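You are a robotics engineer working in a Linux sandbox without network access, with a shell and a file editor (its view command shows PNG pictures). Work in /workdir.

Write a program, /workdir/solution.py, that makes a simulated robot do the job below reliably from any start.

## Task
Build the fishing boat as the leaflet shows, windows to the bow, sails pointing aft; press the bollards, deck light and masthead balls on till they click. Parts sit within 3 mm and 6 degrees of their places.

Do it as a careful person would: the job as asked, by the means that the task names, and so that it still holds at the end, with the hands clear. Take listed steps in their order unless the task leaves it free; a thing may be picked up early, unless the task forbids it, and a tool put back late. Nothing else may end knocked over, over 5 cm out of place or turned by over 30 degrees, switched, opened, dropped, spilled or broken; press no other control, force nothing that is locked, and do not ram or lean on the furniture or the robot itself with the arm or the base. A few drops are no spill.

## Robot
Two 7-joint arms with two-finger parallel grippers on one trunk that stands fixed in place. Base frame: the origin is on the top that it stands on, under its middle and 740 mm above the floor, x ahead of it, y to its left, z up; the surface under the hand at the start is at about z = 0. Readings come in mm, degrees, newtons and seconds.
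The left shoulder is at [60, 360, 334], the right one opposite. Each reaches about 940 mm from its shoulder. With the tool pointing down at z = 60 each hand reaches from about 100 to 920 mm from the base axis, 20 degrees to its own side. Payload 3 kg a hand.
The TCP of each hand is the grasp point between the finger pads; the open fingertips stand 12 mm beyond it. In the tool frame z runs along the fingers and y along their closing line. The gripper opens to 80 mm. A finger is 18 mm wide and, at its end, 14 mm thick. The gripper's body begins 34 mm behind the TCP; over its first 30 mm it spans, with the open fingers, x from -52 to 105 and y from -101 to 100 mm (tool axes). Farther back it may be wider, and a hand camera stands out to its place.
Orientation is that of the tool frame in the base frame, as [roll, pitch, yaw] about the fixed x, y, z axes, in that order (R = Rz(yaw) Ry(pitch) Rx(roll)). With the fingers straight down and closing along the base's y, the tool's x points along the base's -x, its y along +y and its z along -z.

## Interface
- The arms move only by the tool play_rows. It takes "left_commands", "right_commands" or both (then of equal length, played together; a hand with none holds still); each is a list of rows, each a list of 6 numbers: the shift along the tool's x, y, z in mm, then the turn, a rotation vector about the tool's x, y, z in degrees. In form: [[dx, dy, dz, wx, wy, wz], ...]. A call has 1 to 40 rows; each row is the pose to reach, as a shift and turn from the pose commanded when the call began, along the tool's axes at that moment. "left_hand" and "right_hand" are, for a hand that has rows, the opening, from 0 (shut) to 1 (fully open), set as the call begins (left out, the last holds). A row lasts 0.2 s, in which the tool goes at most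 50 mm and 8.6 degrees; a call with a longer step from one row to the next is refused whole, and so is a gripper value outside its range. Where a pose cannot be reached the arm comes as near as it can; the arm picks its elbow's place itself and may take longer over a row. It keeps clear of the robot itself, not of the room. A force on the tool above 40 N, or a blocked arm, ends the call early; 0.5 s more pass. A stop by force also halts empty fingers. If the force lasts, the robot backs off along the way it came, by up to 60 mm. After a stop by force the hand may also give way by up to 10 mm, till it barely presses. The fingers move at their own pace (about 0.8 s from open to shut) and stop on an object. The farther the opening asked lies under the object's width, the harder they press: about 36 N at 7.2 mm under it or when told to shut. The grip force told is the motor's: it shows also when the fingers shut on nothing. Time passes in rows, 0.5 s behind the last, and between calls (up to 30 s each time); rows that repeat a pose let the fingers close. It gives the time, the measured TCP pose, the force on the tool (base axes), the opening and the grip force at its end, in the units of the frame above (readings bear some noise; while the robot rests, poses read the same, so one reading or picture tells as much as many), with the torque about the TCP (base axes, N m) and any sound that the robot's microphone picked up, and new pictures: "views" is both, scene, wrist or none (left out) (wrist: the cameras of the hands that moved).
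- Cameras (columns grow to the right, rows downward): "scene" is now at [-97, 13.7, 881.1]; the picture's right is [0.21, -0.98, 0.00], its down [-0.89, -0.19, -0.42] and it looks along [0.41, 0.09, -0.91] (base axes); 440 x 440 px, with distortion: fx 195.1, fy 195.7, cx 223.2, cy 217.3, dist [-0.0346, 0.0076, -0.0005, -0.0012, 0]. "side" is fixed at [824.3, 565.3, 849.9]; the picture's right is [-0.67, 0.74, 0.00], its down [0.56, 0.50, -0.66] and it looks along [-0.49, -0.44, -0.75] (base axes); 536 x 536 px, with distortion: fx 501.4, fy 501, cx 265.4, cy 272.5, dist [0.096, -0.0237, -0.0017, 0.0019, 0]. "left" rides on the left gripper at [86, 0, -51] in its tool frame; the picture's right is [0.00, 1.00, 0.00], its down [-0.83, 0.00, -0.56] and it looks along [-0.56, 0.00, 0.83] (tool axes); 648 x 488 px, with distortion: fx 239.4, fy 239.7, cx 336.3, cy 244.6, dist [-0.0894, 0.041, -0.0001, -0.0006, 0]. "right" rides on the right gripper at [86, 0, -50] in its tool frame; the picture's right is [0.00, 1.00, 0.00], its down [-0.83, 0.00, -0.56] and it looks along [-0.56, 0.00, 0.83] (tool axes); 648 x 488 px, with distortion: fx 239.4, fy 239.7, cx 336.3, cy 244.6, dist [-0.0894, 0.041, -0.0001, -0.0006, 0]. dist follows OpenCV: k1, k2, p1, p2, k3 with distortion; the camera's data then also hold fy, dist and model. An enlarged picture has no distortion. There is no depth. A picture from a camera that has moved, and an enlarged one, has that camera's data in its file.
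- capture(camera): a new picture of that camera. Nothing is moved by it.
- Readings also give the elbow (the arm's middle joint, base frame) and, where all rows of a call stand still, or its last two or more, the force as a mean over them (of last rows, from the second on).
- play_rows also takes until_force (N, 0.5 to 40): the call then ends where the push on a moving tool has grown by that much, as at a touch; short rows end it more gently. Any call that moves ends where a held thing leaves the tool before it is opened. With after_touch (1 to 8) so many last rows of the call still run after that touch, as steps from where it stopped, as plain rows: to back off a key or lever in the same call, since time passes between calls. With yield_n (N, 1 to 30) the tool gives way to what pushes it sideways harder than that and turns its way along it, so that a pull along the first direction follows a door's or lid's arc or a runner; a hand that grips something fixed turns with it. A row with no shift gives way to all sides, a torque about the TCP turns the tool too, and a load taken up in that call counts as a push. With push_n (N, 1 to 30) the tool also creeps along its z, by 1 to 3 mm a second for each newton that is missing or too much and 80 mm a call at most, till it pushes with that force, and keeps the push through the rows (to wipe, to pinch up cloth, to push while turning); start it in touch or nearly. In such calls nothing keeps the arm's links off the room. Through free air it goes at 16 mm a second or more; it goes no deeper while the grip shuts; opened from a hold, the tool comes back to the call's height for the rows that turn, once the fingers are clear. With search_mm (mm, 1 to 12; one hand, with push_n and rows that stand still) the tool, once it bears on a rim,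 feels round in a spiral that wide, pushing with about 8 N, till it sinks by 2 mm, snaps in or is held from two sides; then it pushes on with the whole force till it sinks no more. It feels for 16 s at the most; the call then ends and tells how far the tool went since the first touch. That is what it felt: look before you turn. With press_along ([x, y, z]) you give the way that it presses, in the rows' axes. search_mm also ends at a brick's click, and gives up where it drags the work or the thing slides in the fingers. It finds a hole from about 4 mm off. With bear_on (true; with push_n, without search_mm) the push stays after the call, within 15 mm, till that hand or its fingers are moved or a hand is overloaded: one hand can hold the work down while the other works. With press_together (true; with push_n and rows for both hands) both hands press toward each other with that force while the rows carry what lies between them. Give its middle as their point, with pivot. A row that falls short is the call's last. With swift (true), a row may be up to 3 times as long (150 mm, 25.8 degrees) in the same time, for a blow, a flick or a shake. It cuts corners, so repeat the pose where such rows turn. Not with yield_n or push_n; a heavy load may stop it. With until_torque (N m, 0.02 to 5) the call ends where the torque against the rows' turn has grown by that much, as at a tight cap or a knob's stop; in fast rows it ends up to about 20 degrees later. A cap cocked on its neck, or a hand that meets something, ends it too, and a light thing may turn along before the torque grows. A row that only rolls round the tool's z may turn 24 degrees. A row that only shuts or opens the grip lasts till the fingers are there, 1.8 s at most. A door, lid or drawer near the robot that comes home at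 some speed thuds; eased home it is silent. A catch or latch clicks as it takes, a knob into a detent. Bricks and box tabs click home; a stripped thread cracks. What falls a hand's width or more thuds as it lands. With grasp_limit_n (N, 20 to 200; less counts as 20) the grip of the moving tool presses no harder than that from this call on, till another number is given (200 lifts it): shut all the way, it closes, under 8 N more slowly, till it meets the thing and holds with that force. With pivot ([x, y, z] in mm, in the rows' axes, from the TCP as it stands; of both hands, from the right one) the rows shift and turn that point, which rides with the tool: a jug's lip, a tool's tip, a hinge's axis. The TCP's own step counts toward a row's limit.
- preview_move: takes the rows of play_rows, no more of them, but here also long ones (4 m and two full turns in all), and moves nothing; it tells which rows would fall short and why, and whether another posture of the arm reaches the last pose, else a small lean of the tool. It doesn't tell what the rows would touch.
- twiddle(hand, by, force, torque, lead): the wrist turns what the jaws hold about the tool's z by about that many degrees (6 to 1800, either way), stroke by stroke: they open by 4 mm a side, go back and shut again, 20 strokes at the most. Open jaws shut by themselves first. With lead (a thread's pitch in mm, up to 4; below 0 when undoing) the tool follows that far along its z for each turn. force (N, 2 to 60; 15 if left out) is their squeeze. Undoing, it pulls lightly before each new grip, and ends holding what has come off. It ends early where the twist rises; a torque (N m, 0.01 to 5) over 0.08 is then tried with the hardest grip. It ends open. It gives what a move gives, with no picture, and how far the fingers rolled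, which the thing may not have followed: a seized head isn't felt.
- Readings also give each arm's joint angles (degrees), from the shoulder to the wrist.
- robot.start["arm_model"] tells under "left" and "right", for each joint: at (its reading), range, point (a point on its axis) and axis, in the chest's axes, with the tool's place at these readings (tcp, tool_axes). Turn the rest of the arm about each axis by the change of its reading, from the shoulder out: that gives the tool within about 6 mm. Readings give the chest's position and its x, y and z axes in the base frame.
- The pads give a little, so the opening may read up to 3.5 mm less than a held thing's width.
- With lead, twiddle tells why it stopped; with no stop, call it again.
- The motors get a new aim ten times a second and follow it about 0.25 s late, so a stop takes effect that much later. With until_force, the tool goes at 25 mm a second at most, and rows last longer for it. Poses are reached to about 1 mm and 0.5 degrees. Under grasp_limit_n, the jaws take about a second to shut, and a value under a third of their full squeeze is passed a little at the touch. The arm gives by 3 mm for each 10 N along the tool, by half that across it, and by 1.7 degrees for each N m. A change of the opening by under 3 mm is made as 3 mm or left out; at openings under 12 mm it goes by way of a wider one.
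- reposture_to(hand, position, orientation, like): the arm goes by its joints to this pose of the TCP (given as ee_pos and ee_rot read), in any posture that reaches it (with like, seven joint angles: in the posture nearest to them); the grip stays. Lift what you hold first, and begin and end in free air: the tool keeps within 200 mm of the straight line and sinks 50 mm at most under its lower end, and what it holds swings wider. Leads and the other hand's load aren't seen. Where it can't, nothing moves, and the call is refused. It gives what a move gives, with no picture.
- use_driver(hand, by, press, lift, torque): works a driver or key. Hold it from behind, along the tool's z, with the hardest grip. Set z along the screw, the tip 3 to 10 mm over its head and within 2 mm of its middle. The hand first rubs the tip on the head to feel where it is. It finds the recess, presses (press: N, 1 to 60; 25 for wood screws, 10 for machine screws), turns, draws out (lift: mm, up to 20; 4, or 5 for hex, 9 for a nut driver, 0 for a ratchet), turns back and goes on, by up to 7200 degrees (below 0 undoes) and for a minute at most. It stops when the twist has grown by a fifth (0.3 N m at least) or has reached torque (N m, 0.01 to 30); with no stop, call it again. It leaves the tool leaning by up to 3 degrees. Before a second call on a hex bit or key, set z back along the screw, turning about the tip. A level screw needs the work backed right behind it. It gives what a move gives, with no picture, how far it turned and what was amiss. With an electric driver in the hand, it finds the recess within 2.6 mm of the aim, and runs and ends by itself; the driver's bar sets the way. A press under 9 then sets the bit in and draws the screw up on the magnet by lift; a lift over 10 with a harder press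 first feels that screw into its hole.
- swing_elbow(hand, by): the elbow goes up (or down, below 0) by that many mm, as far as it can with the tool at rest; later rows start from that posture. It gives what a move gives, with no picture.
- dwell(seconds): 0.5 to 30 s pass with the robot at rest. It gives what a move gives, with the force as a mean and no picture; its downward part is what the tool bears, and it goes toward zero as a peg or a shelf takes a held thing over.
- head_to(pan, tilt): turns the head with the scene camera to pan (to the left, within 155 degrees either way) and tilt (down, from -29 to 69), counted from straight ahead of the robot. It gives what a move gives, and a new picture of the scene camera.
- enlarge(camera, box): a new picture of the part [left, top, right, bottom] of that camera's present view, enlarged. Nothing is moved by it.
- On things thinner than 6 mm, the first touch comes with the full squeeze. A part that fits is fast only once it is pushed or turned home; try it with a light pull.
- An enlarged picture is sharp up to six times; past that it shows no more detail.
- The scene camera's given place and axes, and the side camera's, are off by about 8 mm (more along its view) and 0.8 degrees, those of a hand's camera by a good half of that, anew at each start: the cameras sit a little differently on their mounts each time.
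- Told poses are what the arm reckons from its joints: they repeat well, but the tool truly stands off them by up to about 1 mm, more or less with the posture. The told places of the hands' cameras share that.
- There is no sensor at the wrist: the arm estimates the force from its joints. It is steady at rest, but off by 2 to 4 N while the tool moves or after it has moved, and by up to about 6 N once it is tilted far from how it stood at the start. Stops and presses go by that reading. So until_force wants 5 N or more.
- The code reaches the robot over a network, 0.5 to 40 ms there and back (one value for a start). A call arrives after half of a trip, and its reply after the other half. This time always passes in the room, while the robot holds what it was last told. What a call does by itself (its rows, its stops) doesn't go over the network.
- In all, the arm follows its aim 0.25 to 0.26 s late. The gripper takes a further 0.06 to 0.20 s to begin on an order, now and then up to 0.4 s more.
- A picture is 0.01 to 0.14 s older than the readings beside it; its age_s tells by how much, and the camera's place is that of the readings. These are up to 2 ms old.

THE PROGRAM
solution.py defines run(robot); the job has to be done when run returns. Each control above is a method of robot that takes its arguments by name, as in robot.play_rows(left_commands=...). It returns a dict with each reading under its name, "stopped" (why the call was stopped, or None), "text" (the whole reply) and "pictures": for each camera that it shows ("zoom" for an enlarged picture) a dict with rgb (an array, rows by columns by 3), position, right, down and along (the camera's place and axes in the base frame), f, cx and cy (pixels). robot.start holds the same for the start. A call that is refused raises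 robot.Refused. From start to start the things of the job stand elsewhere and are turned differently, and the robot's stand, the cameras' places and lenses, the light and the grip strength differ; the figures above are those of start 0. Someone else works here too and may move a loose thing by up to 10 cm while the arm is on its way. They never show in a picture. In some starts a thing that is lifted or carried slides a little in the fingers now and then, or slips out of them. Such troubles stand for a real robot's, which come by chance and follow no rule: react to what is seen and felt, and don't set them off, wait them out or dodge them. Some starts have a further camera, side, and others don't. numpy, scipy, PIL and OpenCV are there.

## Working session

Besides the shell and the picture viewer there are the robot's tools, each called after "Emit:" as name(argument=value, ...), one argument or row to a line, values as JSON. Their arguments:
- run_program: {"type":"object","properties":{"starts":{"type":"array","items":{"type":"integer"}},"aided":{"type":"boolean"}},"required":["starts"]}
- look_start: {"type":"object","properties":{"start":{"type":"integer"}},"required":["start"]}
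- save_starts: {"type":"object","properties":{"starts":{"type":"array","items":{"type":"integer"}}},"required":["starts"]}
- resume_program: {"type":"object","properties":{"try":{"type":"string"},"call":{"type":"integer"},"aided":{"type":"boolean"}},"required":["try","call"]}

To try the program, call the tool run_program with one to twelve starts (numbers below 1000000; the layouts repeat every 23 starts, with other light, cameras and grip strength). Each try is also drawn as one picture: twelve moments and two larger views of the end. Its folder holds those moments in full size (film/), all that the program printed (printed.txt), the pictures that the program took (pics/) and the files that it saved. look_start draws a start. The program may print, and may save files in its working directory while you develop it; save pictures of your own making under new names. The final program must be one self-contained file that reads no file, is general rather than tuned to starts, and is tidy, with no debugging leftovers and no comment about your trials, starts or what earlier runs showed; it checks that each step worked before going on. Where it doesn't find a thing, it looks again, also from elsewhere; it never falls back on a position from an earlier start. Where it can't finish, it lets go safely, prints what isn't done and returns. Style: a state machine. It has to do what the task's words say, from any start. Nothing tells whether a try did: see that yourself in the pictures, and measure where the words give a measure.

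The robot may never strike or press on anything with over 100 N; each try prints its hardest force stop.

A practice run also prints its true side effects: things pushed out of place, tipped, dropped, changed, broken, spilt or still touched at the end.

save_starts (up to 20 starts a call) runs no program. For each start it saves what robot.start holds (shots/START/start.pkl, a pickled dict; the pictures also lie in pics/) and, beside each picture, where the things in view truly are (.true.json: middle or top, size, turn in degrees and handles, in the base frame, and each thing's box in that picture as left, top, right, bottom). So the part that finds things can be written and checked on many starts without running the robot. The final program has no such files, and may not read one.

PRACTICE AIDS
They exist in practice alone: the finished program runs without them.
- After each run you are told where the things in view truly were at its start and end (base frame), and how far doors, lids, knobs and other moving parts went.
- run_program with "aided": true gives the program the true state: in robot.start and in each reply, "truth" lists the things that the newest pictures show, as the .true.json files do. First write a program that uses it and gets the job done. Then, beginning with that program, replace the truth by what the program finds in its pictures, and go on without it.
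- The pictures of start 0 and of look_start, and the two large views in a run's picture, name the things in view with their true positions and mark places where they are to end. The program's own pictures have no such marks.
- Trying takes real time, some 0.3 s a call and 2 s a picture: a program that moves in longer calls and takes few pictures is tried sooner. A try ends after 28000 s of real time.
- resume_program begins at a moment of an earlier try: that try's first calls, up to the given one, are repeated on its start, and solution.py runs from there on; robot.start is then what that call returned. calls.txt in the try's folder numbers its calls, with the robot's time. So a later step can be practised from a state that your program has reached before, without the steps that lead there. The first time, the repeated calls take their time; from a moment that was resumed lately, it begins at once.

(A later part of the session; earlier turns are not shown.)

```bash
cd /workdir; bash dev/seg.sh 37_153 80 130 | head -70; python3 - <<'E'
import sys; sys.argv=['x']
exec(open('/workdir/dev/ev.py').read())
for c in calls_of('37_153'):
    if 94<=c[0]<=106:
        r=c[3]
        a={k:(v if not k.endswith('commands') else (len(v),np.round(v[-1],1).tolist())) for k,v in c[2].items() if k not in('like',)}
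        _print(c[0],c[1],str(a)[:150], [ (r.get(k)) for k in ('right_ee_pos','right_ft_force','right_grip_width')] if isinstance(r,dict) else r, str(r.get('stopped'))[:60] if isinstance(r,dict) else '')
E
```

```text
[81] measure_grip: [0, -0.1, -2.5, 0, 0, 0] share 0.39 0.77 part (241.52 -51.53 109.28 | yaw 110 lean 0.3)
[81] == sight winch drum t=166 m323
[83] measure_seat: (241.66 -51.76 62.03 | yaw -115.2 lean 0) hull (301.58 75.43 0.03 | yaw -115.2 lean 0)
[83] == aim winch drum t=166 m323
[84] r rows4 [ 0.3 -0.2 26.1 0.3 -0.1 0 ] uf=14 -> [241.9, -51.3, 106.0] F [-1.6, -1.6, 0.5] w 20.8 27.0
[85] measure_grip: [0, 0, 0, 0, 0, 0] share 0.80 0.80 part (241.76 -51.24 83.30 | yaw 109.6 lean 0.2)
[85] == set_on winch drum t=169 m323
[86] r rows6 [0. 0 7.8 0 0. 0 ] uf=7 -> [241.6, -51.3, 102.3] F [-1.5, -1.9, 0.3] w 20.8 27.0 stopped in row 6 (right hand): the force on the tool changed by as much as was as
[87] r rows1 [0.1 0 1.4 0 0. 0 ] -> [241.6, -51.3, 102.3] F [-2.0, -2.4, 2.9] w 20.8 27.5
[88] r rows1 [0.1 0.1 1.4 0 0. 0 ] -> [241.6, -51.3, 102.3] F [-3.7, -1.3, 7.9] w 20.8 26.9
[89] r rows1 [-0.1 0.3 1.4 0 0. 0 ] -> [241.6, -51.3, 102.3] F [-4.2, -2.0, 10.6] w 20.8 26.9
[90] r rows1 [-0.1 0.4 1.4 0 0. 0 ] -> [241.6, -51.3, 102.2] F [-2.0, -2.8, 13.0] w 20.8 26.9
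[91] r rows1 [0.2 0.1 1.4 0 0. 0 ] -> [241.5, -51.0, 102.1] F [-3.5, -4.3, 18.4] w 20.8 27.0
[92] r rows1 [0 -0.1 -5.4 0 0. 0 ] -> [241.2, -51.3, 102.1] F [-0.5, -1.5, 5.3] w 20.8 26.6
[93] measure_grip: [0, 0, 0.1, 0, 0, 0] share 0.67 0.67 part (241.27 -51.42 79.66 | yaw 109.6 lean 0.4)
[93] == lift_off winch drum t=175 m323
[94] r rows3 [ -0.2 -0.2 -29.5 0 0. 0 ] -> [241.2, -51.8, 130.3] F [-1.0, -1.0, -0.3] w 20.8 27.3
[94] == sight winch drum t=176 m323
[96] measure_seat: (239.35 -51.34 62.19 | yaw -115.3 lean 0) hull (299.47 75.77 0.20 | yaw -115.3 lean 0)
[96] == aim winch drum t=176 m323
[97] r rows4 [-2.9 1.5 24.4 -0.1 0.1 0 ] uf=14 -> [239.2, -50, 105.6] F [-0.8, -0.7, 0.4] w 20.8 27.3
[98] measure_grip: [0, 0, 0, 0, 0, 0] share 0.70 0.70 part (238.98 -50.46 83.21 | yaw 109.6 lean 0.2)
[99] r rows1 [-0.8 -0.1 0 -0.2 0.1 0 ] uf=14 -> [238.7, -49.1, 105.6] F [-0.8, -1.1, 0.3] w 20.8 27.1
[100] measure_grip: [0, 0, 0, 0, 0, 0] share 0.69 0.70 part (238.94 -49.49 83.14 | yaw 109.6 lean 0.4)
[100] == set_on winch drum t=179 m323
[101] r rows5 [0 0 7.4 0 0. 0 ] uf=7 -> [238.8, -48.9, 98.4] F [-0.2, -1.6, 0.6] w 20.8 27.2
[102] r rows4 [0 0 13. 0 0. 0.] uf=7 -> [239.2, -48.6, 92.4] F [-1.1, -2.2, 2.4] w 20.8 27.3 stopped in row 4 (right hand): the force on the tool passed its limit at 94 N (the
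[103] r rows1 [0.1 0.1 1.4 0 0. 0 ] -> [239.0, -48.5, 92.4] F [-1.0, -2.7, 3.5] w 20.8 27.4
[104] r rows1 [0.2 0.1 1.4 0 0. 0 ] -> [239.0, -48.5, 92.4] F [-2.3, -4.3, 9.1] w 20.8 27.3
[105] r rows1 [0.4 0.4 1.4 0 0. 0 ] -> [239.0, -48.5, 92.4] F [-3.6, -2.1, 11.6] w 20.8 27.0
[106] r rows1 [0 0.5 1.4 0 0. 0 ] -> [238.9, -48.5, 92.3] F [-0.9, -2.9, 13.6] w 20.8 26.9
[107] r rows1 [0.2 0.1 1.4 0 0. 0 ] -> [238.9, -48.5, 92.3] F [-2.4, -4.5, 19.2] w 20.8 26.9
[108] r rows1 [ 0 -0.1 -5.5 0 0. 0 ] -> [238.9, -48.6, 92.4] F [1.2, -1.2, 5.5] w 20.8 26.7
[109] measure_grip: [0, 0, 0, 0, 0, 0] share 0.61 0.61 part (239.03 -48.83 69.71 | yaw 109.7 lean 0.5)
[109] == let_go winch drum t=187 m323
[110] r rows1 [0. 0 0. 0 0. 0.] right_hand=0.36 -> [238.8, -48.7, 92.4] F [-0.6, -1.7, 0.4] w 28.8 0
[111] r rows4 [ 0.1 -0.1 -37.8 0 0. 0 ] -> [238.4, -49.5, 128.9] F [0, -0.2, 0.3] w 28.8 0
[111] == check winch drum t=190 m323
[112] measure_fitted: 1 cover 0.86 share 0.53 off [-0.28, 0.05, 2.17] [0, -0.1, 0]
[112] == plan port bollard t=190 m323
[112] transfer: right cost 1.3 (pick 0.9 place 0.3) w15/27 grip [0 0 15.] tilt 0 slant 0/0 q [ 51. 39. -1. 100. 1. 42. -85.] -> [ 60. 34. 0 101. 0 45. -125.] z 77 idle 0
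[112] == approach port bollard t=190 m323
[115] r rows1 [0. 0 0. 0 0. 0.] right_hand=0.34 -> [483.5, 154.6, 89.8] F [-0.4, -1.6, -1.3] w 28.8 0.1
[117] find_again: (482.75 154.25 -0.00 | yaw 0 lean 0)
[117] == take port bollard t=194 m323
[118] r rows4 [-0.2 0.8 39.7 0.1 0.2 0 ] uf=10 -> [482.8, 154.2, 50.1] F [-0.2, -2.3, -0.4] w 28.8 0.1
[119] triangulate: 2 (482.71 154.22 0.03 | yaw 135.0 lean 0) [-0.47, 0.13, 50.13]
[120] r rows8 [-0.4 0.1 35.1 -0.3 -0.2 0 ] uf=10 -> [482.7, 154.5, 15.3] F [-0.5, -1.7, -0.5] w 28.8 0
[121] triangulate: 3 (482.77 154.18 0.13 | yaw 135.0 lean 0) [0.24, 0.25, 15.16]
[122] r rows1 [0. 0 0. 0 0. 0.] right_hand=0 -> [482.7, 154.5, 15.3] F [-0.5, -1.6, -0.3] w 13.8 27.2
[123] r rows7 [ -0.3 0.1 -74.4 0 0. 0 ] -> [482.8, 153.9, 89.3] F [-0.2, -1.5, -1.6] w 13.8 27.1
[123] == carry port bollard t=202 m323
[124] FORCED DROP port bollard (393.37 213.09 112.04 | yaw -175.6 lean 0.3)
[125] r rows3 [0. 0 0. 0 0. 0.] right_hand=0.26 -> [393.2, 213.0, 127.2] F [-0.1, -1.5, -1.0] w 20.8 0.1
[126] r rows1 [0. 0 0. 0 0. 0.] right_hand=0 -> [393.2, 213.0, 127.2] F [0, -1.4, -1.0] w 0 21.0
[126] BLOCKED a part slipped in the right hand
[126] == recover port bollard t=207 m323
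[127] r rows1 [0. 0 0. 0 0. 0.] right_hand=0 -> [393.2, 213.0, 127.2] F [-0.1, -1.4, -0.9] w 0 21.6
[127] == search port bollard t=207 m323
[127] next_target: [340. 200. 0.] missing ['port bollard']
[130] measure_fitted: 1 cover 0.01 share 0.07 off [0, 0.03, 0] [0, 0, 0]
94 play_rows {'right_commands': (3, [-0.2, -0.2, -29.5, 0.0, 0.0, 0.0])} [[241.2, -51.8, 130.3], [-1.0, -1.0, -0.3], 20.8] None
95 capture {'camera': 'right'} [None, None, None] None
96 enlarge {'camera': 'right', 'box': [250, 201, 418, 328]} [None, None, None] None
97 play_rows {'until_force': 14, 'right_commands': (4, [-2.9, 1.5, 24.4, -0.1, 0.1, 0.0])} [[239.2, -50.0, 105.6], [-0.8, -0.7, 0.4], 20.8] None
98 enlarge {'camera': 'right', 'box': [226, 238, 443, 401]} [None, None, None] None
99 play_rows {'until_force': 14, 'right_commands': (1, [-0.8, -0.1, 0.0, -0.2, 0.1, 0.0])} [[238.7, -49.1, 105.6], [-0.8, -1.1, 0.3], 20.8] None
100 enlarge {'camera': 'right', 'box': [226, 238, 443, 401]} [None, None, None] None
101 play_rows {'until_force': 7, 'right_commands': (5, [-0.0, -0.0, 7.4, 0.0, 0.0, 0.0])} [[238.8, -48.9, 98.4], [-0.2, -1.6, 0.6], 20.8] None
102 play_rows {'until_force': 7, 'right_commands': (4, [-0.0, -0.0, 13.0, 0.0, 0.0, 0.0])} [[239.2, -48.6, 92.4], [-1.1, -2.2, 2.4], 20.8] stopped in row 4 (right hand): the force on the tool passed 
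103 play_rows {'right_commands': (1, [0.1, 0.1, 1.4, 0.0, 0.0, 0.0])} [[239.0, -48.5, 92.4], [-1.0, -2.7, 3.5], 20.8] None
104 play_rows {'right_commands': (1, [0.2, 0.1, 1.4, 0.0, 0.0, 0.0])} [[239.0, -48.5, 92.4], [-2.3, -4.3, 9.1], 20.8] None
105 play_rows {'right_commands': (1, [0.4, 0.4, 1.4, 0.0, 0.0, 0.0])} [[239.0, -48.5, 92.4], [-3.6, -2.1, 11.6], 20.8] None
106 play_rows {'right_commands': (1, [-0.0, 0.5, 1.4, 0.0, 0.0, 0.0])} [[238.9, -48.5, 92.3], [-0.9, -2.9, 13.6], 20.8] None
```

```bash
cd /workdir; cat > dev/f1.py <<'E'
exec(open('/workdir/dev/ev.py').read())
import re
for run in runs(*A):
    try: cs=calls_of.__wrapped__(run)
    except Exception as e: _print(run,'?'); continue
    states=[(int(m[1]),m[2]) for l in open(rundir(run)+'/log.txt') for m in [re.match(r'\s*\[(\d+)\] == (.*) t=',l)] if m]
    for c in cs:
        r=c[3]
        if isinstance(r,dict) and r.get('stopped'):
            m=re.findall(r'at (\d+\.?\d*) N',str(r['stopped']))
            if m and max(map(float,m))>35:
                st=[s for n,s in states if n<c[0]][-1]
                a={k:(v if not k.endswith('commands') else (len(v),np.round(v[-1],1).tolist()[:3])) for k,v in c[2].items() if k not in('like','position','orientation')}
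                _print(run,c[0],m[0],'N',st,c[1],str(a)[:90],str(r['stopped'])[:18])
E
timeout 550 python3 dev/f1.py 28 29 30 31 32 33 34 35 36 37; python3 dev/tt.py 37_153 90 130 "winch drum"
```

```text
28_5 ?
30_14 597 68 N approach fore mast reposture_to {'hand': 'right'} stopped (right han
30_20 138 60 N press starboard bollard play_rows {'left_commands': (1, [0.2, -0.2, 1.4])} stopped in row 1 (
31_62 1976 57 N take orange sail play_rows {'right_commands': (1, [0.0, 0.0, 0.0]), 'right_hand': 0.0} stopped in row 1 (
35_21 1907 63 N approach aft masthead ball reposture_to {'hand': 'right'} stopped (right han
35_3 1029 41 N set_on green side lamp play_rows {'right_commands': (1, [0.3, -0.5, 1.4])} stopped in row 1 (
35_3 1041 41 N set_on green side lamp play_rows {'right_commands': (1, [0.3, -0.2, 1.4])} stopped in row 1 (
35_3 1138 40 N set_aside green side lamp play_rows {'until_force': 6, 'right_commands': (5, [0.2, 0.1, 7.5])} stopped in row 5 (
35_96 108 40 N press port bollard play_rows {'right_commands': (1, [-0.1, 0.3, 1.4])} stopped in row 1 (
35_96 137 40 N press port bollard play_rows {'right_commands': (1, [-0.6, 0.5, 1.4])} stopped in row 1 (
35_96 145 40 N press port bollard play_rows {'right_commands': (1, [-0.5, 0.4, 1.4])} stopped in row 1 (
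36_73 555 40 N take mast collar play_rows {'until_force': 10, 'left_commands': (8, [-22.5, 0.4, 27.4])} stopped in row 8 (
37_153 102 94 N set_on winch drum play_rows {'until_force': 7, 'right_commands': (4, [-0.0, -0.0, 13.0])} stopped in row 4 (
37_153 90 winch dr [242, -52, 91] y125 t1 | 94 winch dr [241, -52, 119] y125 t1 | 97 winch dr [239, -51, 94] y125 t1 | 101 winch dr [239, -50, 87] y125 t1 | 102 winch dr [239, -49, 81] y125 t1 | 110 winch dr [239, -49, 73] y123 t0
```

```bash
cd /workdir; cat src/i_scout.py
```

```text
# ---------------------------------------------------------------- finding things

ON_TABLE = (3, 3, 0, 0, 0, 4)       # how freely a fit may move a thing that rests on the table
SPOT_HEIGHT = 12.0                  # how high over its floor the middle of an unknown part is taken to be
RAKE = 1.4                          # about how many degrees a mast leans aft under its sail


@dataclass
class Sighting:
    """A pose found in a picture, with how well the colours (cover) and the edges (share) agree."""

    kind: Kind
    pose: np.ndarray
    cover: float
    share: float

    @property
    def score(self):
        return self.cover + self.share

    @property
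    def credible(self):
        return self.cover > 0.4 and self.share > 0.3 and self.score > 0.95


def settle(view, kind, matches, tries=3):
    """Fits the edges for the best few colour matches that differ in their turn; the best Sighting."""
    sightings, taken = [], []
    for cover, pose in matches:
        if cover < max(0.25, matches[0][0] - 0.2) or len(taken) == tries:
            break
        if all(np.linalg.norm(spin_of(inverse(other) @ pose)) > 25 for other in taken):
            taken.append(pose)
            upright_round = not kind.period and lean_of(pose) % 180 < 1
            spread = np.multiply(ON_TABLE, [1, 1, 1, 1, 1, not upright_round])
            pose, share = refine([view], kind.shape, pose, spread, about=kind.shape.middle)
            sightings.append(Sighting(kind, pose, cover, share))
    return max(sightings, key=lambda sighting: sighting.score, default=Sighting(kind, matches[0][1], 0.0, 0.0))


def ringed(view, sighting):
    """How much of what the picture shows close round a sighting is bare table."""
    shape, middle = sighting.kind.shape, carry(sighting.pose, sighting.kind.shape.middle)
    rim = view.ground(view.project(carry(sighting.pose, shape.corners)), middle[2]) - middle
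    ways = circle(1, 0, count=48)
    ring = middle + ways * ((rim @ ways.T).max(0)[:, None] + 3)
    ring = ring[view.shows(ring, view.screens, 3)]
    return (view.sample(view.mask("table"), ring).sum() + 1) / (len(ring) + 2)


def coverage(views, kind, pose):
    """How much of what the pictures would show of a part in that pose has its colours."""
    points, coloured = carry(pose, kind.shape.surface(2.5)), []
    for view in views:
        coloured += list(view.sample(view.mask(*kind.colours), points[view.shows(points, view.screens, 0.5)]))
    return sum(coloured) / (len(coloured) + 5)


def facing(views, kind, pose):
    """Above 0 where the pictures show a part's tokens as in that pose, below 0 where they show it end for end."""
    vote, ways = 0.0, ((pose, 1), (kind.flipped(pose), -1))
    for view, (middle, normal), (placed, way) in itertools.product(views, kind.tokens, ways):
        points = carry(placed, middle + np.cross(normal, grid(*[(-1.3, 1.3)] * 3)))
        frontal = max(unit(view.eye - points[0]) @ placed[:3, :3] @ normal - 0.15, 0)
        walled = view.sample(view.mask(kind.colours[0]), points)
        vote += way * frontal * np.mean(view.shows(points, view.screens, 1) * (1 - 2 * walled))
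    return vote


def leaning(view, kind, pose):
    """How a part stands in the play of its socket, or of what carries it; it stands about at that pose."""
    turns = grid(span(2, 1), span(2, 1), span(4 * kind.swivels, 2))
    shifts = grid(span(2.5, 0.5), span(2.5, 0.5), [0.0])
    away = np.hypot(np.linalg.norm(turns * [1, 1, 0.4], axis=1)[:, None], np.linalg.norm(shifts, axis=1))
    poses = [pose @ frame(rotation=spin(turn)) for turn in turns]
    return search(view, kind.shape, poses, shifts, 1 / (1 + 0.03 * away))


def either_way(view, sighting, lying):
    """Fits a small round part by its edges alone, and both ways round if it lies; the better Sighting."""
    shape, middle = sighting.kind.shape, carry(sighting.pose, sighting.kind.shape.middle)
    found = []
    for yaws in (span(87, 6), span(87, 6) + 180) if lying else ([0],):
        poses = [frame(middle, yaw) @ frame(-middle) @ sighting.pose for yaw in yaws]
        pose = search(view, shape, poses, grid(span(6, 0.4), span(6, 0.4), [0.0]))
        pose, share = refine([view], shape, pose, (3, 3, 0, 0, 0, 4 * lying), (5, 3, 2, 2), shape.middle)
        found.append(Sighting(sighting.kind, pose, sighting.cover, share))
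    return max(found, key=lambda way: way.share * edge_count(view, shape, way.pose) ** 0.25)


def examine(view, kind, point, reach, rests, floor=0.0):
    """The best Sighting of a part that lies on that floor in one of the rests, its middle seen about at the point."""
    best, pixel = None, view.project(point)
    for rest, period in rests:
        at = [*view.ground(pixel, floor + carry(rest, kind.shape.middle)[2])[:2], floor]
        poses = [frame(at, yaw) @ rest for yaw in np.arange(0, period or 1, 6 if kind.shape.radius < 55 else 3)]
        sighting = settle(view, kind, sweep(view, kind.shape, kind.colours, poses, reach), 4)
        if not kind.period and kind.shape.radius < 20 and sighting.cover > 0.4:
            sighting = either_way(view, sighting, period > 0)
        if best is None or sighting.score > best.score + 0.12:
            best = sighting
        if best.score > 1.7:
            break
    return best


class Scout:
    """Keeps the world up to date from the cameras' pictures."""

    def __init__(self, robot, world):
        self.robot, self.world = robot, world
        self.axes = np.arange(-100.0, 900, 10), np.arange(-850.0, 850, 10)
        self.cells = grid(*self.axes, [0.0])
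        self.seen = np.zeros(len(self.cells), bool)     # cells of the table that a camera has had in free view
        self.bare = np.zeros(len(self.cells), bool)     # those that showed the table's own colour
        self.searched = np.zeros(len(self.cells), bool)     # those that a hand's camera has seen from near by
        self.strangers = []                             # spots that were looked at closely and are no part
        self.tumbled = set()                            # the kinds of parts that may lie any way up
        self.lost = set()                               # the steps whose parts have gone missing
        self.head_correction = np.eye(4)

    def balanced(self, view, green=TABLE_GREEN):
        """Balances a wide picture by the table in it."""
        some = self.cells[::7][self.world.on_table(self.cells[::7], 80)]
        some = some[view.shows(some, self.world.screens(), 10)]
        return view.balance(np.median(view.sample(view.rgb, some), 0) if len(some) > 25 else green)

    def head_view(self, picture):
        view = View(picture, self.head_correction)
        view.robot = [self.world.beads(arm) for arm in self.world.arms]
        return self.balanced(view)

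    def head_zoom(self):
        """The table as the head sees it, enlarged."""
        whole = View(self.robot.start["pictures"]["scene"])
        (near, right), (far, left) = self.world.table
        pixels = whole.project(grid([near + 100, far], [right - 40, left + 40], [0.0]))
        size = whole.size * min(1, np.max(np.ptp(pixels, axis=0) / whole.size))
        corner = np.clip((pixels.min(0) + pixels.max(0) - size) / 2, 0, whole.size - size)
        box = np.r_[corner, corner + size].round().astype(int).tolist()
        return self.head_view(self.robot.enlarge(camera="scene", box=box)["pictures"]["zoom"])

    def measure_table(self, view, reach):
        """Moves the table's far, left and right edges to where its colour ends, if that shows in the picture."""
        table, screens = self.world.table, self.world.screens()
        for corner, axis in ((1, 0), (1, 1), (0, 1)):
            across = table[corner, axis] + (2 * corner - 1) * span(reach, 2)
            along = np.arange(table[0, 1 - axis] + 100, table[1, 1 - axis] - 30, 15)
            points = grid(along, across, [0.0])[:, [1 - axis, axis, 2]].reshape(len(along), -1, 3)
            green = view.sample(view.mask("table"), points) & view.frames(points, 3)
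            green = ndimage.binary_opening(green, np.ones((1, 10)))
            last = len(across) - 1 - green[:, ::-1].argmax(1)
            lines = np.flatnonzero(last < len(across) - 5)
            lines = lines[view.shows(points[lines, last[lines] + 4], screens, 6)]
            ends = across[last[lines]]
            alike = np.abs(ends[:, None] - ends) < 7
            if len(ends) and alike.sum(1).max() >= 7:
                table[corner, axis] = np.median(ends[alike[alike.sum(1).argmax()]])

    def find_furniture(self, view):
        """Finds the hull, the leaflet and the rack anywhere on the table; tells whether all three were there."""
        world = self.world
        middle = np.r_[world.table.mean(0), 0]
        for thing, yaws in ((world.hull, span(177, 6)), (world.leaflet, span(40, 4)), (world.rack, span(177, 6))):
            known = [other for other in (world.hull, world.leaflet) if other.pose is not None and other is not thing]
            view.screens = [(other.shape, other.pose) for other in known + world.fixtures]
            at, allowed = middle, None if thing is world.leaflet else world.on_table
            for reach in (500, 40):
                poses = [frame(at, yaw) for yaw in yaws]
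                matches = sweep(view, thing.shape, thing.kind.colours, poses, reach, allowed)
                at = matches[0][1][:3, 3]
            cover, pose = matches[0]
            pose = search(view, thing.shape, [pose @ frame(yaw=yaw) for yaw in span(5, 1)],
                          grid(span(16, 2), span(16, 2), [0.0]))
            sighting = settle(view, thing.kind, [(cover, pose), *matches])
            if not sighting.credible:
                return False
            thing.put(sighting.pose)
            thing.evidence = 0.0
        world.rack.put(max((world.rack.pose @ frame(yaw=yaw) for yaw in (0, 180)), key=self.rack_likeness(view)))
        return True

    def rack_likeness(self, view):
        """A measure of how well the rack, with what it holds, agrees with the picture in a given pose."""
        riders = self.world.riders(self.world.rack)

        def likeness(pose):
            on_rack = [np.eye(4), *(rider.local for rider in riders[1:])]
            return fit([(view, rider.shape) for rider in riders],
                       lambda x: [inverse(view.pose) @ pose @ nudge(x) @ local for local in on_rack],
                       (3, 3, 1e-3, 1e-3, 1e-3, 2), (3, 2))[1]

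        return likeness

    def realign(self, view, hull):
        """Takes the hull's pose as a hand's camera has measured it, and corrects the head's findings by that."""
        error = (hull[:3, 3] - self.world.hull.pose[:3, 3]) * [1, 1, 0]
        view.pose = shifted(view.pose, error)
        self.head_correction = inverse(view.told) @ view.pose
        self.world.hull.put(hull)
        self.world.table += error[:2]
        for thing in (self.world.rack, self.world.leaflet):
            thing.put(shifted(thing.pose, error))

    def track(self, view, thing):
        """Measures one of the large things anew. None: too little of it is in view; else whether it was there."""
        things, shape = self.world.laden(thing)
        view.screens = self.world.screens(things)
        points = carry(thing.pose, Sight(view, shape, inverse(view.pose) @ thing.pose).points)
        if len(points) < 100 or np.linalg.eigvalsh(np.cov(points[:, :2].T))[0] < 18 ** 2:
            return None
        before = refine([view], shape, thing.pose, (0.5, 0.5, 0, 0, 0, 0.2), (2, 2))[1]
        shifts = grid(span(14, 2), span(14, 2), [0.0])
        pose = search(view, shape, [thing.pose @ frame(yaw=yaw) for yaw in span(2, 1)], shifts, nearness(shifts, 0.01))
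        pose, share = refine([view], shape, pose, ON_TABLE, (4, 3, 2))
        evidence = share * len(points)
        seen = view.project(carry(pose @ inverse(thing.pose), points)) - view.project(points)
        moved = share > max(0.45, before + 0.1) and (before < 0.4 or np.abs(seen).max(1).mean() > 2.5)
        if moved and (evidence > 0.8 * thing.evidence or (share > 0.65 and evidence > 250)):
            thing.put(pose)
            thing.evidence = evidence
        thing.evidence = max(thing.evidence, before * len(points))
        return max(share, before) > 0.3

    def note_bare(self, view):
        """Notes which cells the picture shows bare; returns those that it shows from well above."""
        rays = self.cells - view.eye
        shown = np.flatnonzero(np.linalg.norm(rays[:, :2], axis=1) < -1.2 * rays[:, 2])
        shown = shown[view.shows(self.cells[shown], self.world.screens(self.world.clutter), 6)]
        self.seen[shown] = True
        self.bare[shown] |= view.sample(view.mask("table"), self.cells[shown])
        return shown

    def next_target(self, hints):
        """The point of the table that is most worth a look, or None once all of it has been searched.

        hints: (point, how far round it a missing part may well be).
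        """
        world = self.world
        left = np.flatnonzero(~self.searched & world.on_table(self.cells, 20) & (self.cells[:, 0] > 0))
        laden = [*world.riders(world.hull), *world.riders(world.rack)] if self.missing() else []
        left = left[~screened(4000 * UP, self.cells[left], world.screens(laden), 8)]
        if not len(left):
            return None
        worth = np.zeros(len(self.cells))
        for point, reach in hints:
            away = np.linalg.norm(self.cells[left] - point * [1, 1, 0], axis=1)
            worth[left] += reach ** -2 / (1 + (away / reach) ** 4)
        worth *= np.where(self.bare, 1, 5)
        worth = ndimage.gaussian_filter(worth.reshape(len(self.axes[0]), -1), 7).ravel()
        target = self.cells[left[worth[left].argmax()]]
        self.searched |= np.linalg.norm(self.cells - target, axis=1) < 45
        return target

    def start_over(self):
        """Forgets where it has looked."""
        self.searched[:] = False
        self.strangers = []

    def map_clutter(self):
        """Takes what covers the table and is nothing known for an obstacle, and trusts the rest to be free."""
        world = self.world
        covered = np.flatnonzero(self.seen & ~self.bare & world.on_table(self.cells, 15))
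        covered = covered[~screened(4000 * UP, self.cells[covered], world.screens(world.clutter), 22)]
        image = np.isin(np.arange(len(self.cells)), covered).reshape(len(self.axes[0]), -1)
        labels, count = ndimage.label(ndimage.binary_opening(image, np.ones((3, 3))))
        world.clutter = []
        for label in range(1, count + 1):
            points = (self.cells[labels.ravel() == label, None, :2] + grid([-8, 8], [-8, 8])).reshape(-1, 2)
            outline = cv2.convexHull(points.astype(np.float32))[:, 0]
            world.clutter.append(fixture([prism(outline, 0, min(110.0, 1.5 * np.ptp(points, axis=0).max()))]))
        world.unknown = 0.0

    def loose(self, hand=None):
        """The parts that are not on the rack, on the boat or in that hand."""
< truncated lines 277-332 >
...nd not in self.tumbled):
            return pose
        known = 0 if part.pose is None else 0.1 * round(pose[:3, ends] @ part.pose[:3, ends])
        return kind.flipped(pose) if facing(views, kind, pose) + known < 0 else pose

    def identify(self, hand, point, radius):
        """Looks closely at a spot, and notes the part that lies there; tells whether there was one."""
        view, floor = hand.look(point, 1.1 * radius + 12), round(point[2] - SPOT_HEIGHT)
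        view.screens = self.world.screens([*self.loose(hand), *self.world.clutter])
        around = point + grid(span(radius + 2, 1), span(radius + 2, 1), [0.0])
        around = around[view.shows(around, self.world.screens(self.world.clutter))]
        kinds = [step.kind for step in self.missing()] if floor else [part.kind for part in self.loose(hand)]
        sightings = [examine(view, kind, point, 6 + max(0.4 * kind.shape.radius, radius - 0.7 * kind.shape.radius),
                             self.rests(kind), floor)
                     for kind in dict.fromkeys(kinds) if view.sample(view.mask(kind.colours[0]), around).sum() > 25]
        best = max(sightings, key=lambda sighting: sighting.score, default=None)
        if best is None or not best.credible or (best.share < 0.45 if floor else ringed(view, best) < 0.6):
            return False
        if best.kind is MAST and best.share < 0.6:      # one long edge will match almost anything
            return False

        def doubt(part):
            """It is the part known to lie there, else a missing one, else the nearest, which has been moved."""
            return 12 if part.pose is None else gap(part.pose, best.pose)

        part = min((part for part in self.loose(hand) if part.kind is best.kind), key=doubt)
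        if doubt(part) < 140:
            part.put(self.faced([view], part, best.pose))
        return doubt(part) < 140

    def look_at_pegs(self, hand, wide):
        """Looks whether a lost part has dropped on to its peg on the rack or on the boat."""
        world = self.world
        for step in self.missing():
            part, homes = world.parts[step], [(world.seat(step), world.hull)]
            for home, parent in homes + ([(world.rack.pose @ frame(step.racked), world.rack)] if step.racked else []):
                top = carry(home, [part.shape.high * UP])
                if part.pose is None and np.linalg.norm(top - wide.eye) < 450 and wide.shows(top, margin=15)[0]:
                    part.put(home, parent)
                    sighting = self.measure_fitted([self.close_view(hand, part, 30)], step, home)
                    if sighting.cover < 0.25 or sighting.share < 0.5:
                        part.local = part.parent = None

    def wide(self, hand):
        view = self.balanced(hand.look(), hand.green)
        hand.green = view.green
        return view

    def scan(self, hand, view=None):
        """Takes in what a hand's camera shows; tells whether the hull and the rack still stand where they stood."""
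        world = self.world
        view = view or self.wide(hand)
        steady = [self.track(view, thing) for thing in (world.hull, world.rack, world.leaflet)]
        if False in steady[:2]:
            return False
        self.measure_table(view, 40)
        self.forget_moved(view, hand)
        self.look_at_pegs(hand, view)
        tried = list(self.strangers)
        spots = self.spots(view)
        while spots:
            point, radius = spots.pop(0)
            if all(np.linalg.norm(point - other) + abs(radius - size) > 8 + size / 4 for other, size in tried):
                tried.append((point, radius))
                if not self.identify(hand, point, radius):
                    self.strangers.append((point, radius))
                elif radius > 20:
                    spots = self.spots(view)
        shown = self.note_bare(view)
        self.searched[shown] |= self.bare[shown]
        return True

    def close_view(self, hand, part, margin=8.0):
        """An enlarged picture of a part, with everything else as screens."""
        view = hand.look(carry(part.pose, part.shape.corners), margin)
        view.screens = self.world.screens([part, *self.world.clutter])
        return view

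    def find_again(self, hand, part):
        """Measures a part from close by; returns the view, or None, forgetting its place, if it isn't there."""
        view = self.close_view(hand, part, 16)
        if part.parent is None:
            lowest = carry(part.pose, part.shape.corners)[:, 2].min()
            rests = sorted(self.rests(part.kind), key=lambda rest: rest[0][2, :3] @ part.pose[2, :3] < 0.7)
            floor = min([0.0, *(top for _, top in self.world.floors())], key=lambda top: abs(top - lowest))
            sighting = examine(view, part.kind, carry(part.pose, part.shape.middle), 12, rests, floor)
            pose, found = self.faced([view], part, sighting.pose), sighting.credible
        else:
            yaws = span(24 if part.kind.period else 0, 3)
            pose = search(view, part.shape, [part.pose @ frame(yaw=yaw) for yaw in yaws],
                          grid(span(4, 0.5), span(4, 0.5), [0.0]), 1 / (1 + 0.01 * np.sqrt(np.abs(yaws))[:, None]))
            pose, share = refine([view], part.shape, pose, (1, 1, 0.3, 1, 1, 3 if part.kind.period else 0))
            found = share > 0.35
        if not found:
            part.local = part.parent = None
            return None
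        part.put(pose, part.parent)
        return view

    @staticmethod
    def triangulate(views, part, pose):
        """A part's pose, height included, from views at several distances; None if the last shows it gone."""
        turn = 3 if part.kind.period or lean_of(pose) > 45 else 0
        lean = 0.05 if part.parent is None else 1.0
        pose, _ = refine(views, part.shape, pose, (1.5, 1.5, 1, lean, lean, turn), (8, 5, 3, 2, 2), part.shape.middle)
        hidden = edge_count(views[-1], part.shape, pose) < 30
        share = refine(views[-1:], part.shape, pose, (0.7, 0.7, 0.7, 0, 0, 0), (8, 4, 2))[1]
        return pose if hidden or share > 0.25 else None

    def measure_grip(self, hand, pressed=False):
        """Looks at the held part, since it may have sagged or swung between the pads, or been pressed up.

        A small part that has slid towards the camera looks much as if it had sagged, which is far likelier.
        """
        view, part = self.close_view(hand, hand.load), hand.load
        shape, before = part.shape, part.pose
        pads = view.tool @ PAD_MIDDLE
        level = unit(np.cross(pads[:3, 1], UP))
        pads[:3, :3] = np.c_[level, pads[:3, 1], np.cross(level, pads[:3, 1])]
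        size, lever = min(shape.radius / 40, 1) ** 2, max(0.4, shape.radius / 45)
        swings, twists = span(20 * size, 1 / lever), span(15 * part.kind.swivels, 1.5)
        slides = grid(span(8 * size, 0.5), [0], span(5, 0.5) + (4.5 if pressed else -3))
        turns = np.r_[lever * swings / size, 0.3 * twists]
        odds = 1 / (1 + 0.04 * np.hypot(np.hypot(slides[:, 0] / size, 0.5 * slides[:, 2]), turns[:, None]))
        poses = [*(pads @ frame(rotation=spin([0, swing, 0])) @ inverse(pads) @ before for swing in swings),
                 *(before @ frame(yaw=twist) for twist in twists)]
        spread = (0.4 * size, 0.5, 0.4, 0.5 * size, size, 2 if part.kind.swivels else 0.5 if part.kind.period else 0.01)
        guesses = [before, search(view, shape, poses, slides @ pads[:3, :3].T, odds)]
        if size == 1:
            top, moved_top = (carry(pose, shape.corners)[:, 2].max() for pose in guesses)
            sags = np.outer(np.arange(-2, top - pads[2, 3] + 5), -UP)
            poses = [shifted(guesses[1], sag + (top - moved_top) * UP) for sag in sags]
            guesses.append(search(view, shape, poses, np.zeros((1, 3)), nearness(sags, 0.008)[:, None]))
        needed = 0.0
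        for pose, widths in zip(guesses, ((4, 3, 2), (6, 4, 3, 2), (4, 3, 2))):
            x, share = fit([(view, shape)], lambda y: [inverse(view.pose) @ pads @ nudge(y) @ inverse(pads) @ pose],
                           spread, widths)
            if share >= needed:
                hand.grip, needed = inverse(pads @ nudge(x) @ inverse(pads) @ pose) @ view.tool, max(share + 0.08, 0.4)
        hand.stand(view.tool)

    def measure_seat(self, hand, step, wide):
        """The pose in which the held part will sit, from the hull or from the part that is to carry it."""
        world = self.world
        view = hand.look(carry(world.hull.pose, np.add(step.seat, step.slide * UP)), 0.6 * step.kind.shape.radius + 20)
        things, boat = world.laden(world.hull)
        wide.screens = view.screens = world.screens(things)
        hull, _ = refine([wide], boat, world.hull.pose, (2, 2, 1, 0.1, 0.1, 1), (3, 2, 2), step.seat)
        shifts = grid(span(5, 0.5), span(5, 0.5), [0.0])
        hull = search(view, boat, [hull], shifts, nearness(shifts, 0.05))
        view.screens = world.screens([world.hull])
        world.hull.put(refine([view], HULL.shape, hull, (0.3, 0.3, 0, 0, 0, 0), (4, 3, 2))[0])
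        if step.on:
            carrier = world.parts[step.on]
            carrier.local = frame(step.on.seat, yaw_of(carrier.local))
            if step.kind is BALL:
                self.measure_lean(view, step.on)
            wide.screens = view.screens = world.screens([carrier])
            spread = (0.5, 0.5, 0.3, 0.1, 0.1, 2) if carrier.kind.period else (0.2, 0.2, 0.1, 0.7, 0.7, 0)
            carrier.put(refine([wide, view], carrier.shape, carrier.pose, spread, (10, 7, 5, 3, 2, 2))[0], world.hull)
        return world.seat(step)

    def measure_lean(self, view, mast):
        """Finds how far its sail's weight has pulled a mast aft, in the play of the socket."""
        world, rigging = self.world, next(step for step in STEPS if step.on is mast and step.racked)
        bottom, canvas = rigging.seat[2] - mast.seat[2], world.parts[rigging]
        shape = rigged_mast_shape(bottom, bottom + canvas.shape.high[2])
        view.screens = world.screens([world.parts[mast], canvas])
        leans = grid(span(2.25, 0.75), span(2.25, 0.75), [0.0])
        poses = [world.hull.pose @ frame(mast.seat, rotation=spin(lean - [0, RAKE, 0])) for lean in leans]
        pose = search(view, shape, poses, grid(span(0.8, 0.4), span(0.8, 0.4), [0.0]), nearness(leans, 0.04)[:, None])
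        pose, _ = refine([view], shape, pose, (0.3, 0.3, 0.1, 0.5, 0.5, 0), (5, 3, 2))
        world.parts[mast].put(pose, world.hull)
        canvas.put(pose @ frame(bottom * UP, yaw_of(canvas.local)), world.hull)

    def measure_fitted(self, views, step, seat):
        """Fits a part to the pictures: in that seat, unless it clearly stands proud, turned or tipped."""
        part, kind, shape = self.world.parts[step], step.kind, step.kind.shape
        seat = aligned(kind, seat, part.pose)
        yaws, heights = span(180 if kind.period == 360 else 0, 3), np.arange(0, min(step.slide, 25) + 2, 0.5)
        odds = 1 / (1 + np.hypot(0.01 * heights, np.minimum(0.004 * np.abs(yaws), 0.05)[:, None]))
        turned = [seat @ frame(yaw=yaw) @ frame(rotation=spin([0, -RAKE * kind.swivels, 0])) for yaw in yaws]
        poses = [search(views[-1], shape, turned, np.zeros((1, 3)), odds[:, :1]) if kind.swivels else seat,
                 search(views[-1], shape, turned, np.outer(heights, UP), odds)]
        if step.racked or step.on:
            poses = [leaning(views[-1], kind, pose) for pose in poses]
        for axis in () if kind.pegged else circle(1, 0, count=4):
            tipped = [frame(rotation=spin(axis * lean)) for lean in range(7, 21, 2)]
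            tipped = [seat @ shifted(pose, -carry(pose, shape.corners)[:, 2].min() * UP) for pose in tipped]
            poses.append(search(views[-1], shape, tipped, np.outer(span(4, 0.5), seat[:3, :3] @ np.cross(axis, UP))))
        sightings = []
        for pose in [part.pose] * (len(views) - 1) + poses:
            pose, _ = refine(views, shape, pose, (0.4, 0.4, 0.5, 0.4, 0.4, 2 if kind.period else 0))
            shares = [refine([view], shape, pose, (0.4, 0.4, 0.2, 0, 0, 0), (4, 2))[1] for view in views]
            shown = [edge_count(view, shape, pose) + 1e-3 for view in views]
            sightings.append(Sighting(kind, pose, coverage(views, kind, pose), np.average(shares, weights=shown)))
        best = sightings[np.argmax([sighting.score + 0.15 * (k < len(views)) for k, sighting in enumerate(sightings)])]
        part.put(self.faced(views, part, best.pose), part.parent)
        return best


def calibrate(hand, hull, hull_views, finger_views):
    """Finds how the hand's camera truly sits, from pictures of the hull and of the open fingers.

    Returns the hull's pose, or None if the pictures don't agree.
    """
    seen = []
    for view in hull_views:
        pose = search(view, HULL.shape, [hull @ frame(yaw=yaw) for yaw in span(3, 1)],
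                      grid(span(36, 2), span(36, 2), span(12, 6)))
        seen.append(inverse(view.pose) @ refine([view], HULL.shape, pose, (5, 5, 5, 1, 1, 2))[0])
    start = hull_views[0].pose @ seen[0]
    start = frame(start[:3, 3] * [1, 1, 0], yaw_of(start))
    hull_pairs = [(view, HULL.shape) for view in hull_views]
    finger_pairs = [(view, FINGER) for view in finger_views for _ in range(2)]

    def hulls(x):
        return [inverse(view.told @ nudge(x)) @ start @ nudge(x[6:]) for view in hull_views]

    def fingers(x):
        return [inverse(hand.mount @ nudge(x)) @ frame(x[12:15]) @ pose
                for pose in finger_poses(80 + x[15])] * len(finger_views)

    def misses(x, tips=()):
        corners = HULL.shape.corners[::25]
        return np.concatenate([x / spread,
                               *((carry(a, corners) - carry(b, corners)).ravel() for a, b in zip(hulls(x), seen)),
                               *(300 * (unit(finger[:3, 3]) - unit(tip)) for finger, tip in zip(fingers(x), tips))])

    spread = np.array([6, 6, 6, 1, 1, 1, 10, 10, 0.7, 0.1, 0.1, 3, 0.35, 0.35, 0.35, 0.4])
    x = least_squares(misses, np.zeros(len(spread)), loss="soft_l1").x
    tips = []
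    for (view, _), finger in zip(finger_pairs, fingers(x)):
        view.robot = []
        shifts = grid(span(10, 0.4), span(10, 0.4), [0.0]) @ view.pose[:3, :3].T
        tips.append(carry(inverse(view.pose), search(view, FINGER, [view.pose @ finger], shifts)[:3, 3]))
    x = least_squares(misses, x, loss="soft_l1", args=(tips,)).x
    x, _ = fit(hull_pairs + finger_pairs, lambda y: hulls(y) + fingers(y), spread, (6, 5, 4, 3, 2, 2), x)
    checks = [*zip(hull_pairs, hulls(x)), *zip(finger_pairs, fingers(x))]
    shares = [fit([pair], lambda _, pose=pose: [pose], [1.0], (2,))[1] for pair, pose in checks]
    if min(min(shares[:len(hull_pairs)]), np.median(shares[len(hull_pairs):])) < 0.4:
        return None
    hand.correction, hand.mount = nudge(x), frame(-x[12:15]) @ hand.mount
    pose = start @ nudge(x[6:])
    return frame(pose[:3, 3] * [1, 1, 0], yaw_of(pose))
```

```bash
cd /workdir; ls runs/037_start153/film; ls runs/037_start153/pics | awk -F_ '$1>=124 && $1<=175' | grep png | tr '\n' ' '; cat dev/n5.py
```

```text
00_0s.png
01_38s.png
02_62s.png
03_164s.png
04_204s.png
05_293s.png
06_366s.png
07_515s.png
08_637s.png
09_873s.png
10_1020s.png
11_1185s.png
127_zoom.png 130_zoom.png 135_right.png 136_zoom.png 138_zoom.png 140_zoom.png 149_right.png 150_zoom.png 151_zoom.png 152_zoom.png 153_zoom.png 155_right.png 156_zoom.png 157_zoom.png 160_right.png 161_zoom.png 162_zoom.png 164_right.png 165_zoom.png 166_zoom.png 168_right.png 169_zoom.png 170_zoom.png 172_right.png 173_zoom.png 174_zoom.png exec(open('/workdir/dev/ev.py').read())
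run=A[0]; print=_print
print([(e['call'],e['caller'][-3:-1]) for e in looks(run) if int(A[1])<=e['call']<=int(A[2]) and 'wide' not in e['caller']])
```

```bash
cd /workdir; sed -n 274,336p src/i_scout.py; python3 dev/n5.py 37_153 126 175
```

```text
    def loose(self, hand=None):
        """The parts that are not on the rack, on the boat or in that hand."""
        return [part for part in self.world.parts.values()
                if part.parent is None and (hand is None or part is not hand.load)]

    def missing(self):
        """The steps whose parts have been lost and not found again."""
        return [step for step in STEPS if step in self.lost and self.world.parts[step].pose is None]

    def forget_moved(self, view, hand):
        """Forgets the place of a loose part where the picture shows the bare table instead."""
        for part in self.loose(hand):
            if part.pose is not None and np.linalg.norm(part.pose[:3, 3] - view.eye) < 450:
                points = carry(part.pose, (part.shape.corners + part.shape.middle) / 2)
                shown = view.shows(points, self.world.screens([part]), 3)
                if shown.mean() > 0.7 and view.sample(view.mask("table"), points[shown]).mean() > 0.8:
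                    part.local = None

    def patches(self, view, foreign, floor, counts):
        """A halved picture's patches of a part's size, of the floor's points that count: (point, radius)."""
        where = np.argwhere(foreign)
        points = view.ground(2.0 * where[:, ::-1], floor + SPOT_HEIGHT * bool(floor))
        rays = points - view.eye
        asked = np.linalg.norm(rays[:, :2], axis=1) < -1.6 * rays[:, 2]
        asked[asked] = counts(points[asked])
        asked[asked] = view.shows(points[asked], self.world.screens(), 3.5)
        foreign[tuple(where.T)] = asked
        labels, count = ndimage.label(ndimage.binary_dilation(foreign))
        found = []
        for label in range(1, count + 1):
            pixels = 2.0 * np.argwhere(foreign & (labels == label))[:, ::-1]
            points = view.ground(pixels, floor + SPOT_HEIGHT)
            point = (points.min(0) + points.max(0)) / 2
            pixel = 2 * (point - view.eye) @ view.pose[:3, 2] / view.focal[0]
            breadth = pixel + 4 * np.sqrt(abs(np.linalg.eigvalsh(np.cov(points[:, :2].T, bias=True))[0]))
            radius = np.linalg.norm(points - point, axis=1).max()
            if len(points) * pixel ** 2 > 45 and breadth > 7 and radius < 95 and view.within(pixels, 6).all():
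                found.append((point, radius))
        return sorted(found, key=lambda spot: -spot[1])

    def spots(self, view):
        """What may be a part: on the table, anything unknown; on the boat and the rack, a lost part's colour."""
        world = self.world
        found = self.patches(view, ~view.mask("table")[::2, ::2], 0.0, lambda points: world.on_table(points, 8))
        for step, (thing, floor) in itertools.product(self.missing(), world.floors()):
            coloured = ndimage.binary_opening(view.mask(step.kind.colours[0]), np.ones((4, 4)))[::2, ::2]
            found += self.patches(view, coloured, floor, lambda points, under=thing: screened(
                4000 * UP, points - (SPOT_HEIGHT + 4) * UP, [(under.shape, under.pose)], -2))
        return found

    def rests(self, kind):
        """The ways in which a loose part of that kind may lie."""
        return kind.rests if kind in self.tumbled else kind.usual_rests

    def faced(self, views, part, pose):
        """The pose, turned end for end if the part's tokens say so; in doubt, the way that it was known to stand."""
        kind, ends = part.kind, 2 * (part.kind.flip == UPENDED)
        if not kind.flip or (ends and kind not in self.tumbled):
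            return pose
        known = 0 if part.pose is None else 0.1 * round(pose[:3, ends] @ part.pose[:3, ends])
        return kind.flipped(pose) if facing(views, kind, pose) + known < 0 else pose

[(130, ['look_at_pegs', 'close_view']), (131, ['w', 'identify']), (132, ['w', 'identify']), (133, ['w', 'identify']), (136, ['look_at_pegs', 'close_view']), (137, ['w', 'identify']), (140, ['look_at_pegs', 'close_view']), (141, ['w', 'identify']), (144, ['look_at_pegs', 'close_view']), (145, ['w', 'identify']), (148, ['look_at_pegs', 'close_view']), (149, ['w', 'identify']), (152, ['look_at_pegs', 'close_view']), (153, ['w', 'identify']), (158, ['look_at_pegs', 'close_view']), (161, ['look_at_pegs', 'close_view']), (164, ['look_at_pegs', 'close_view']), (165, ['w', 'identify']), (166, ['w', 'identify']), (169, ['look_at_pegs', 'close_view']), (173, ['look_at_pegs', 'close_view'])]
```

View /workdir/runs/037_start153/pics/135_right.png

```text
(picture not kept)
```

```bash
cd /workdir; cat > dev/n18.py <<'E'
# n18.py RUN call... : raw looks with the world's known things drawn
exec(open('/workdir/dev/ev.py').read())
run=A[0]; ims=[]
for c in A[1:]:
    e=at(run,int(c)); b,h,v=stage(e)
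    im=cv2.cvtColor(np.clip(v.rgb,0,255).astype(np.uint8),cv2.COLOR_RGB2BGR) if v.rgb.max()>2 else cv2.cvtColor((v.rgb*255).astype(np.uint8),cv2.COLOR_RGB2BGR)
    im=cv2.resize(im,(520,390)); cv2.putText(im,f'{c} {e["caller"][-2]}',(3,14),0,.5,(255,255,0),1); ims.append(im)
sheet(ims,min(3,len(ims)))
E
python3 dev/n18.py 37_153 129 131 132 133 135 137
```

```text
(no output)
```

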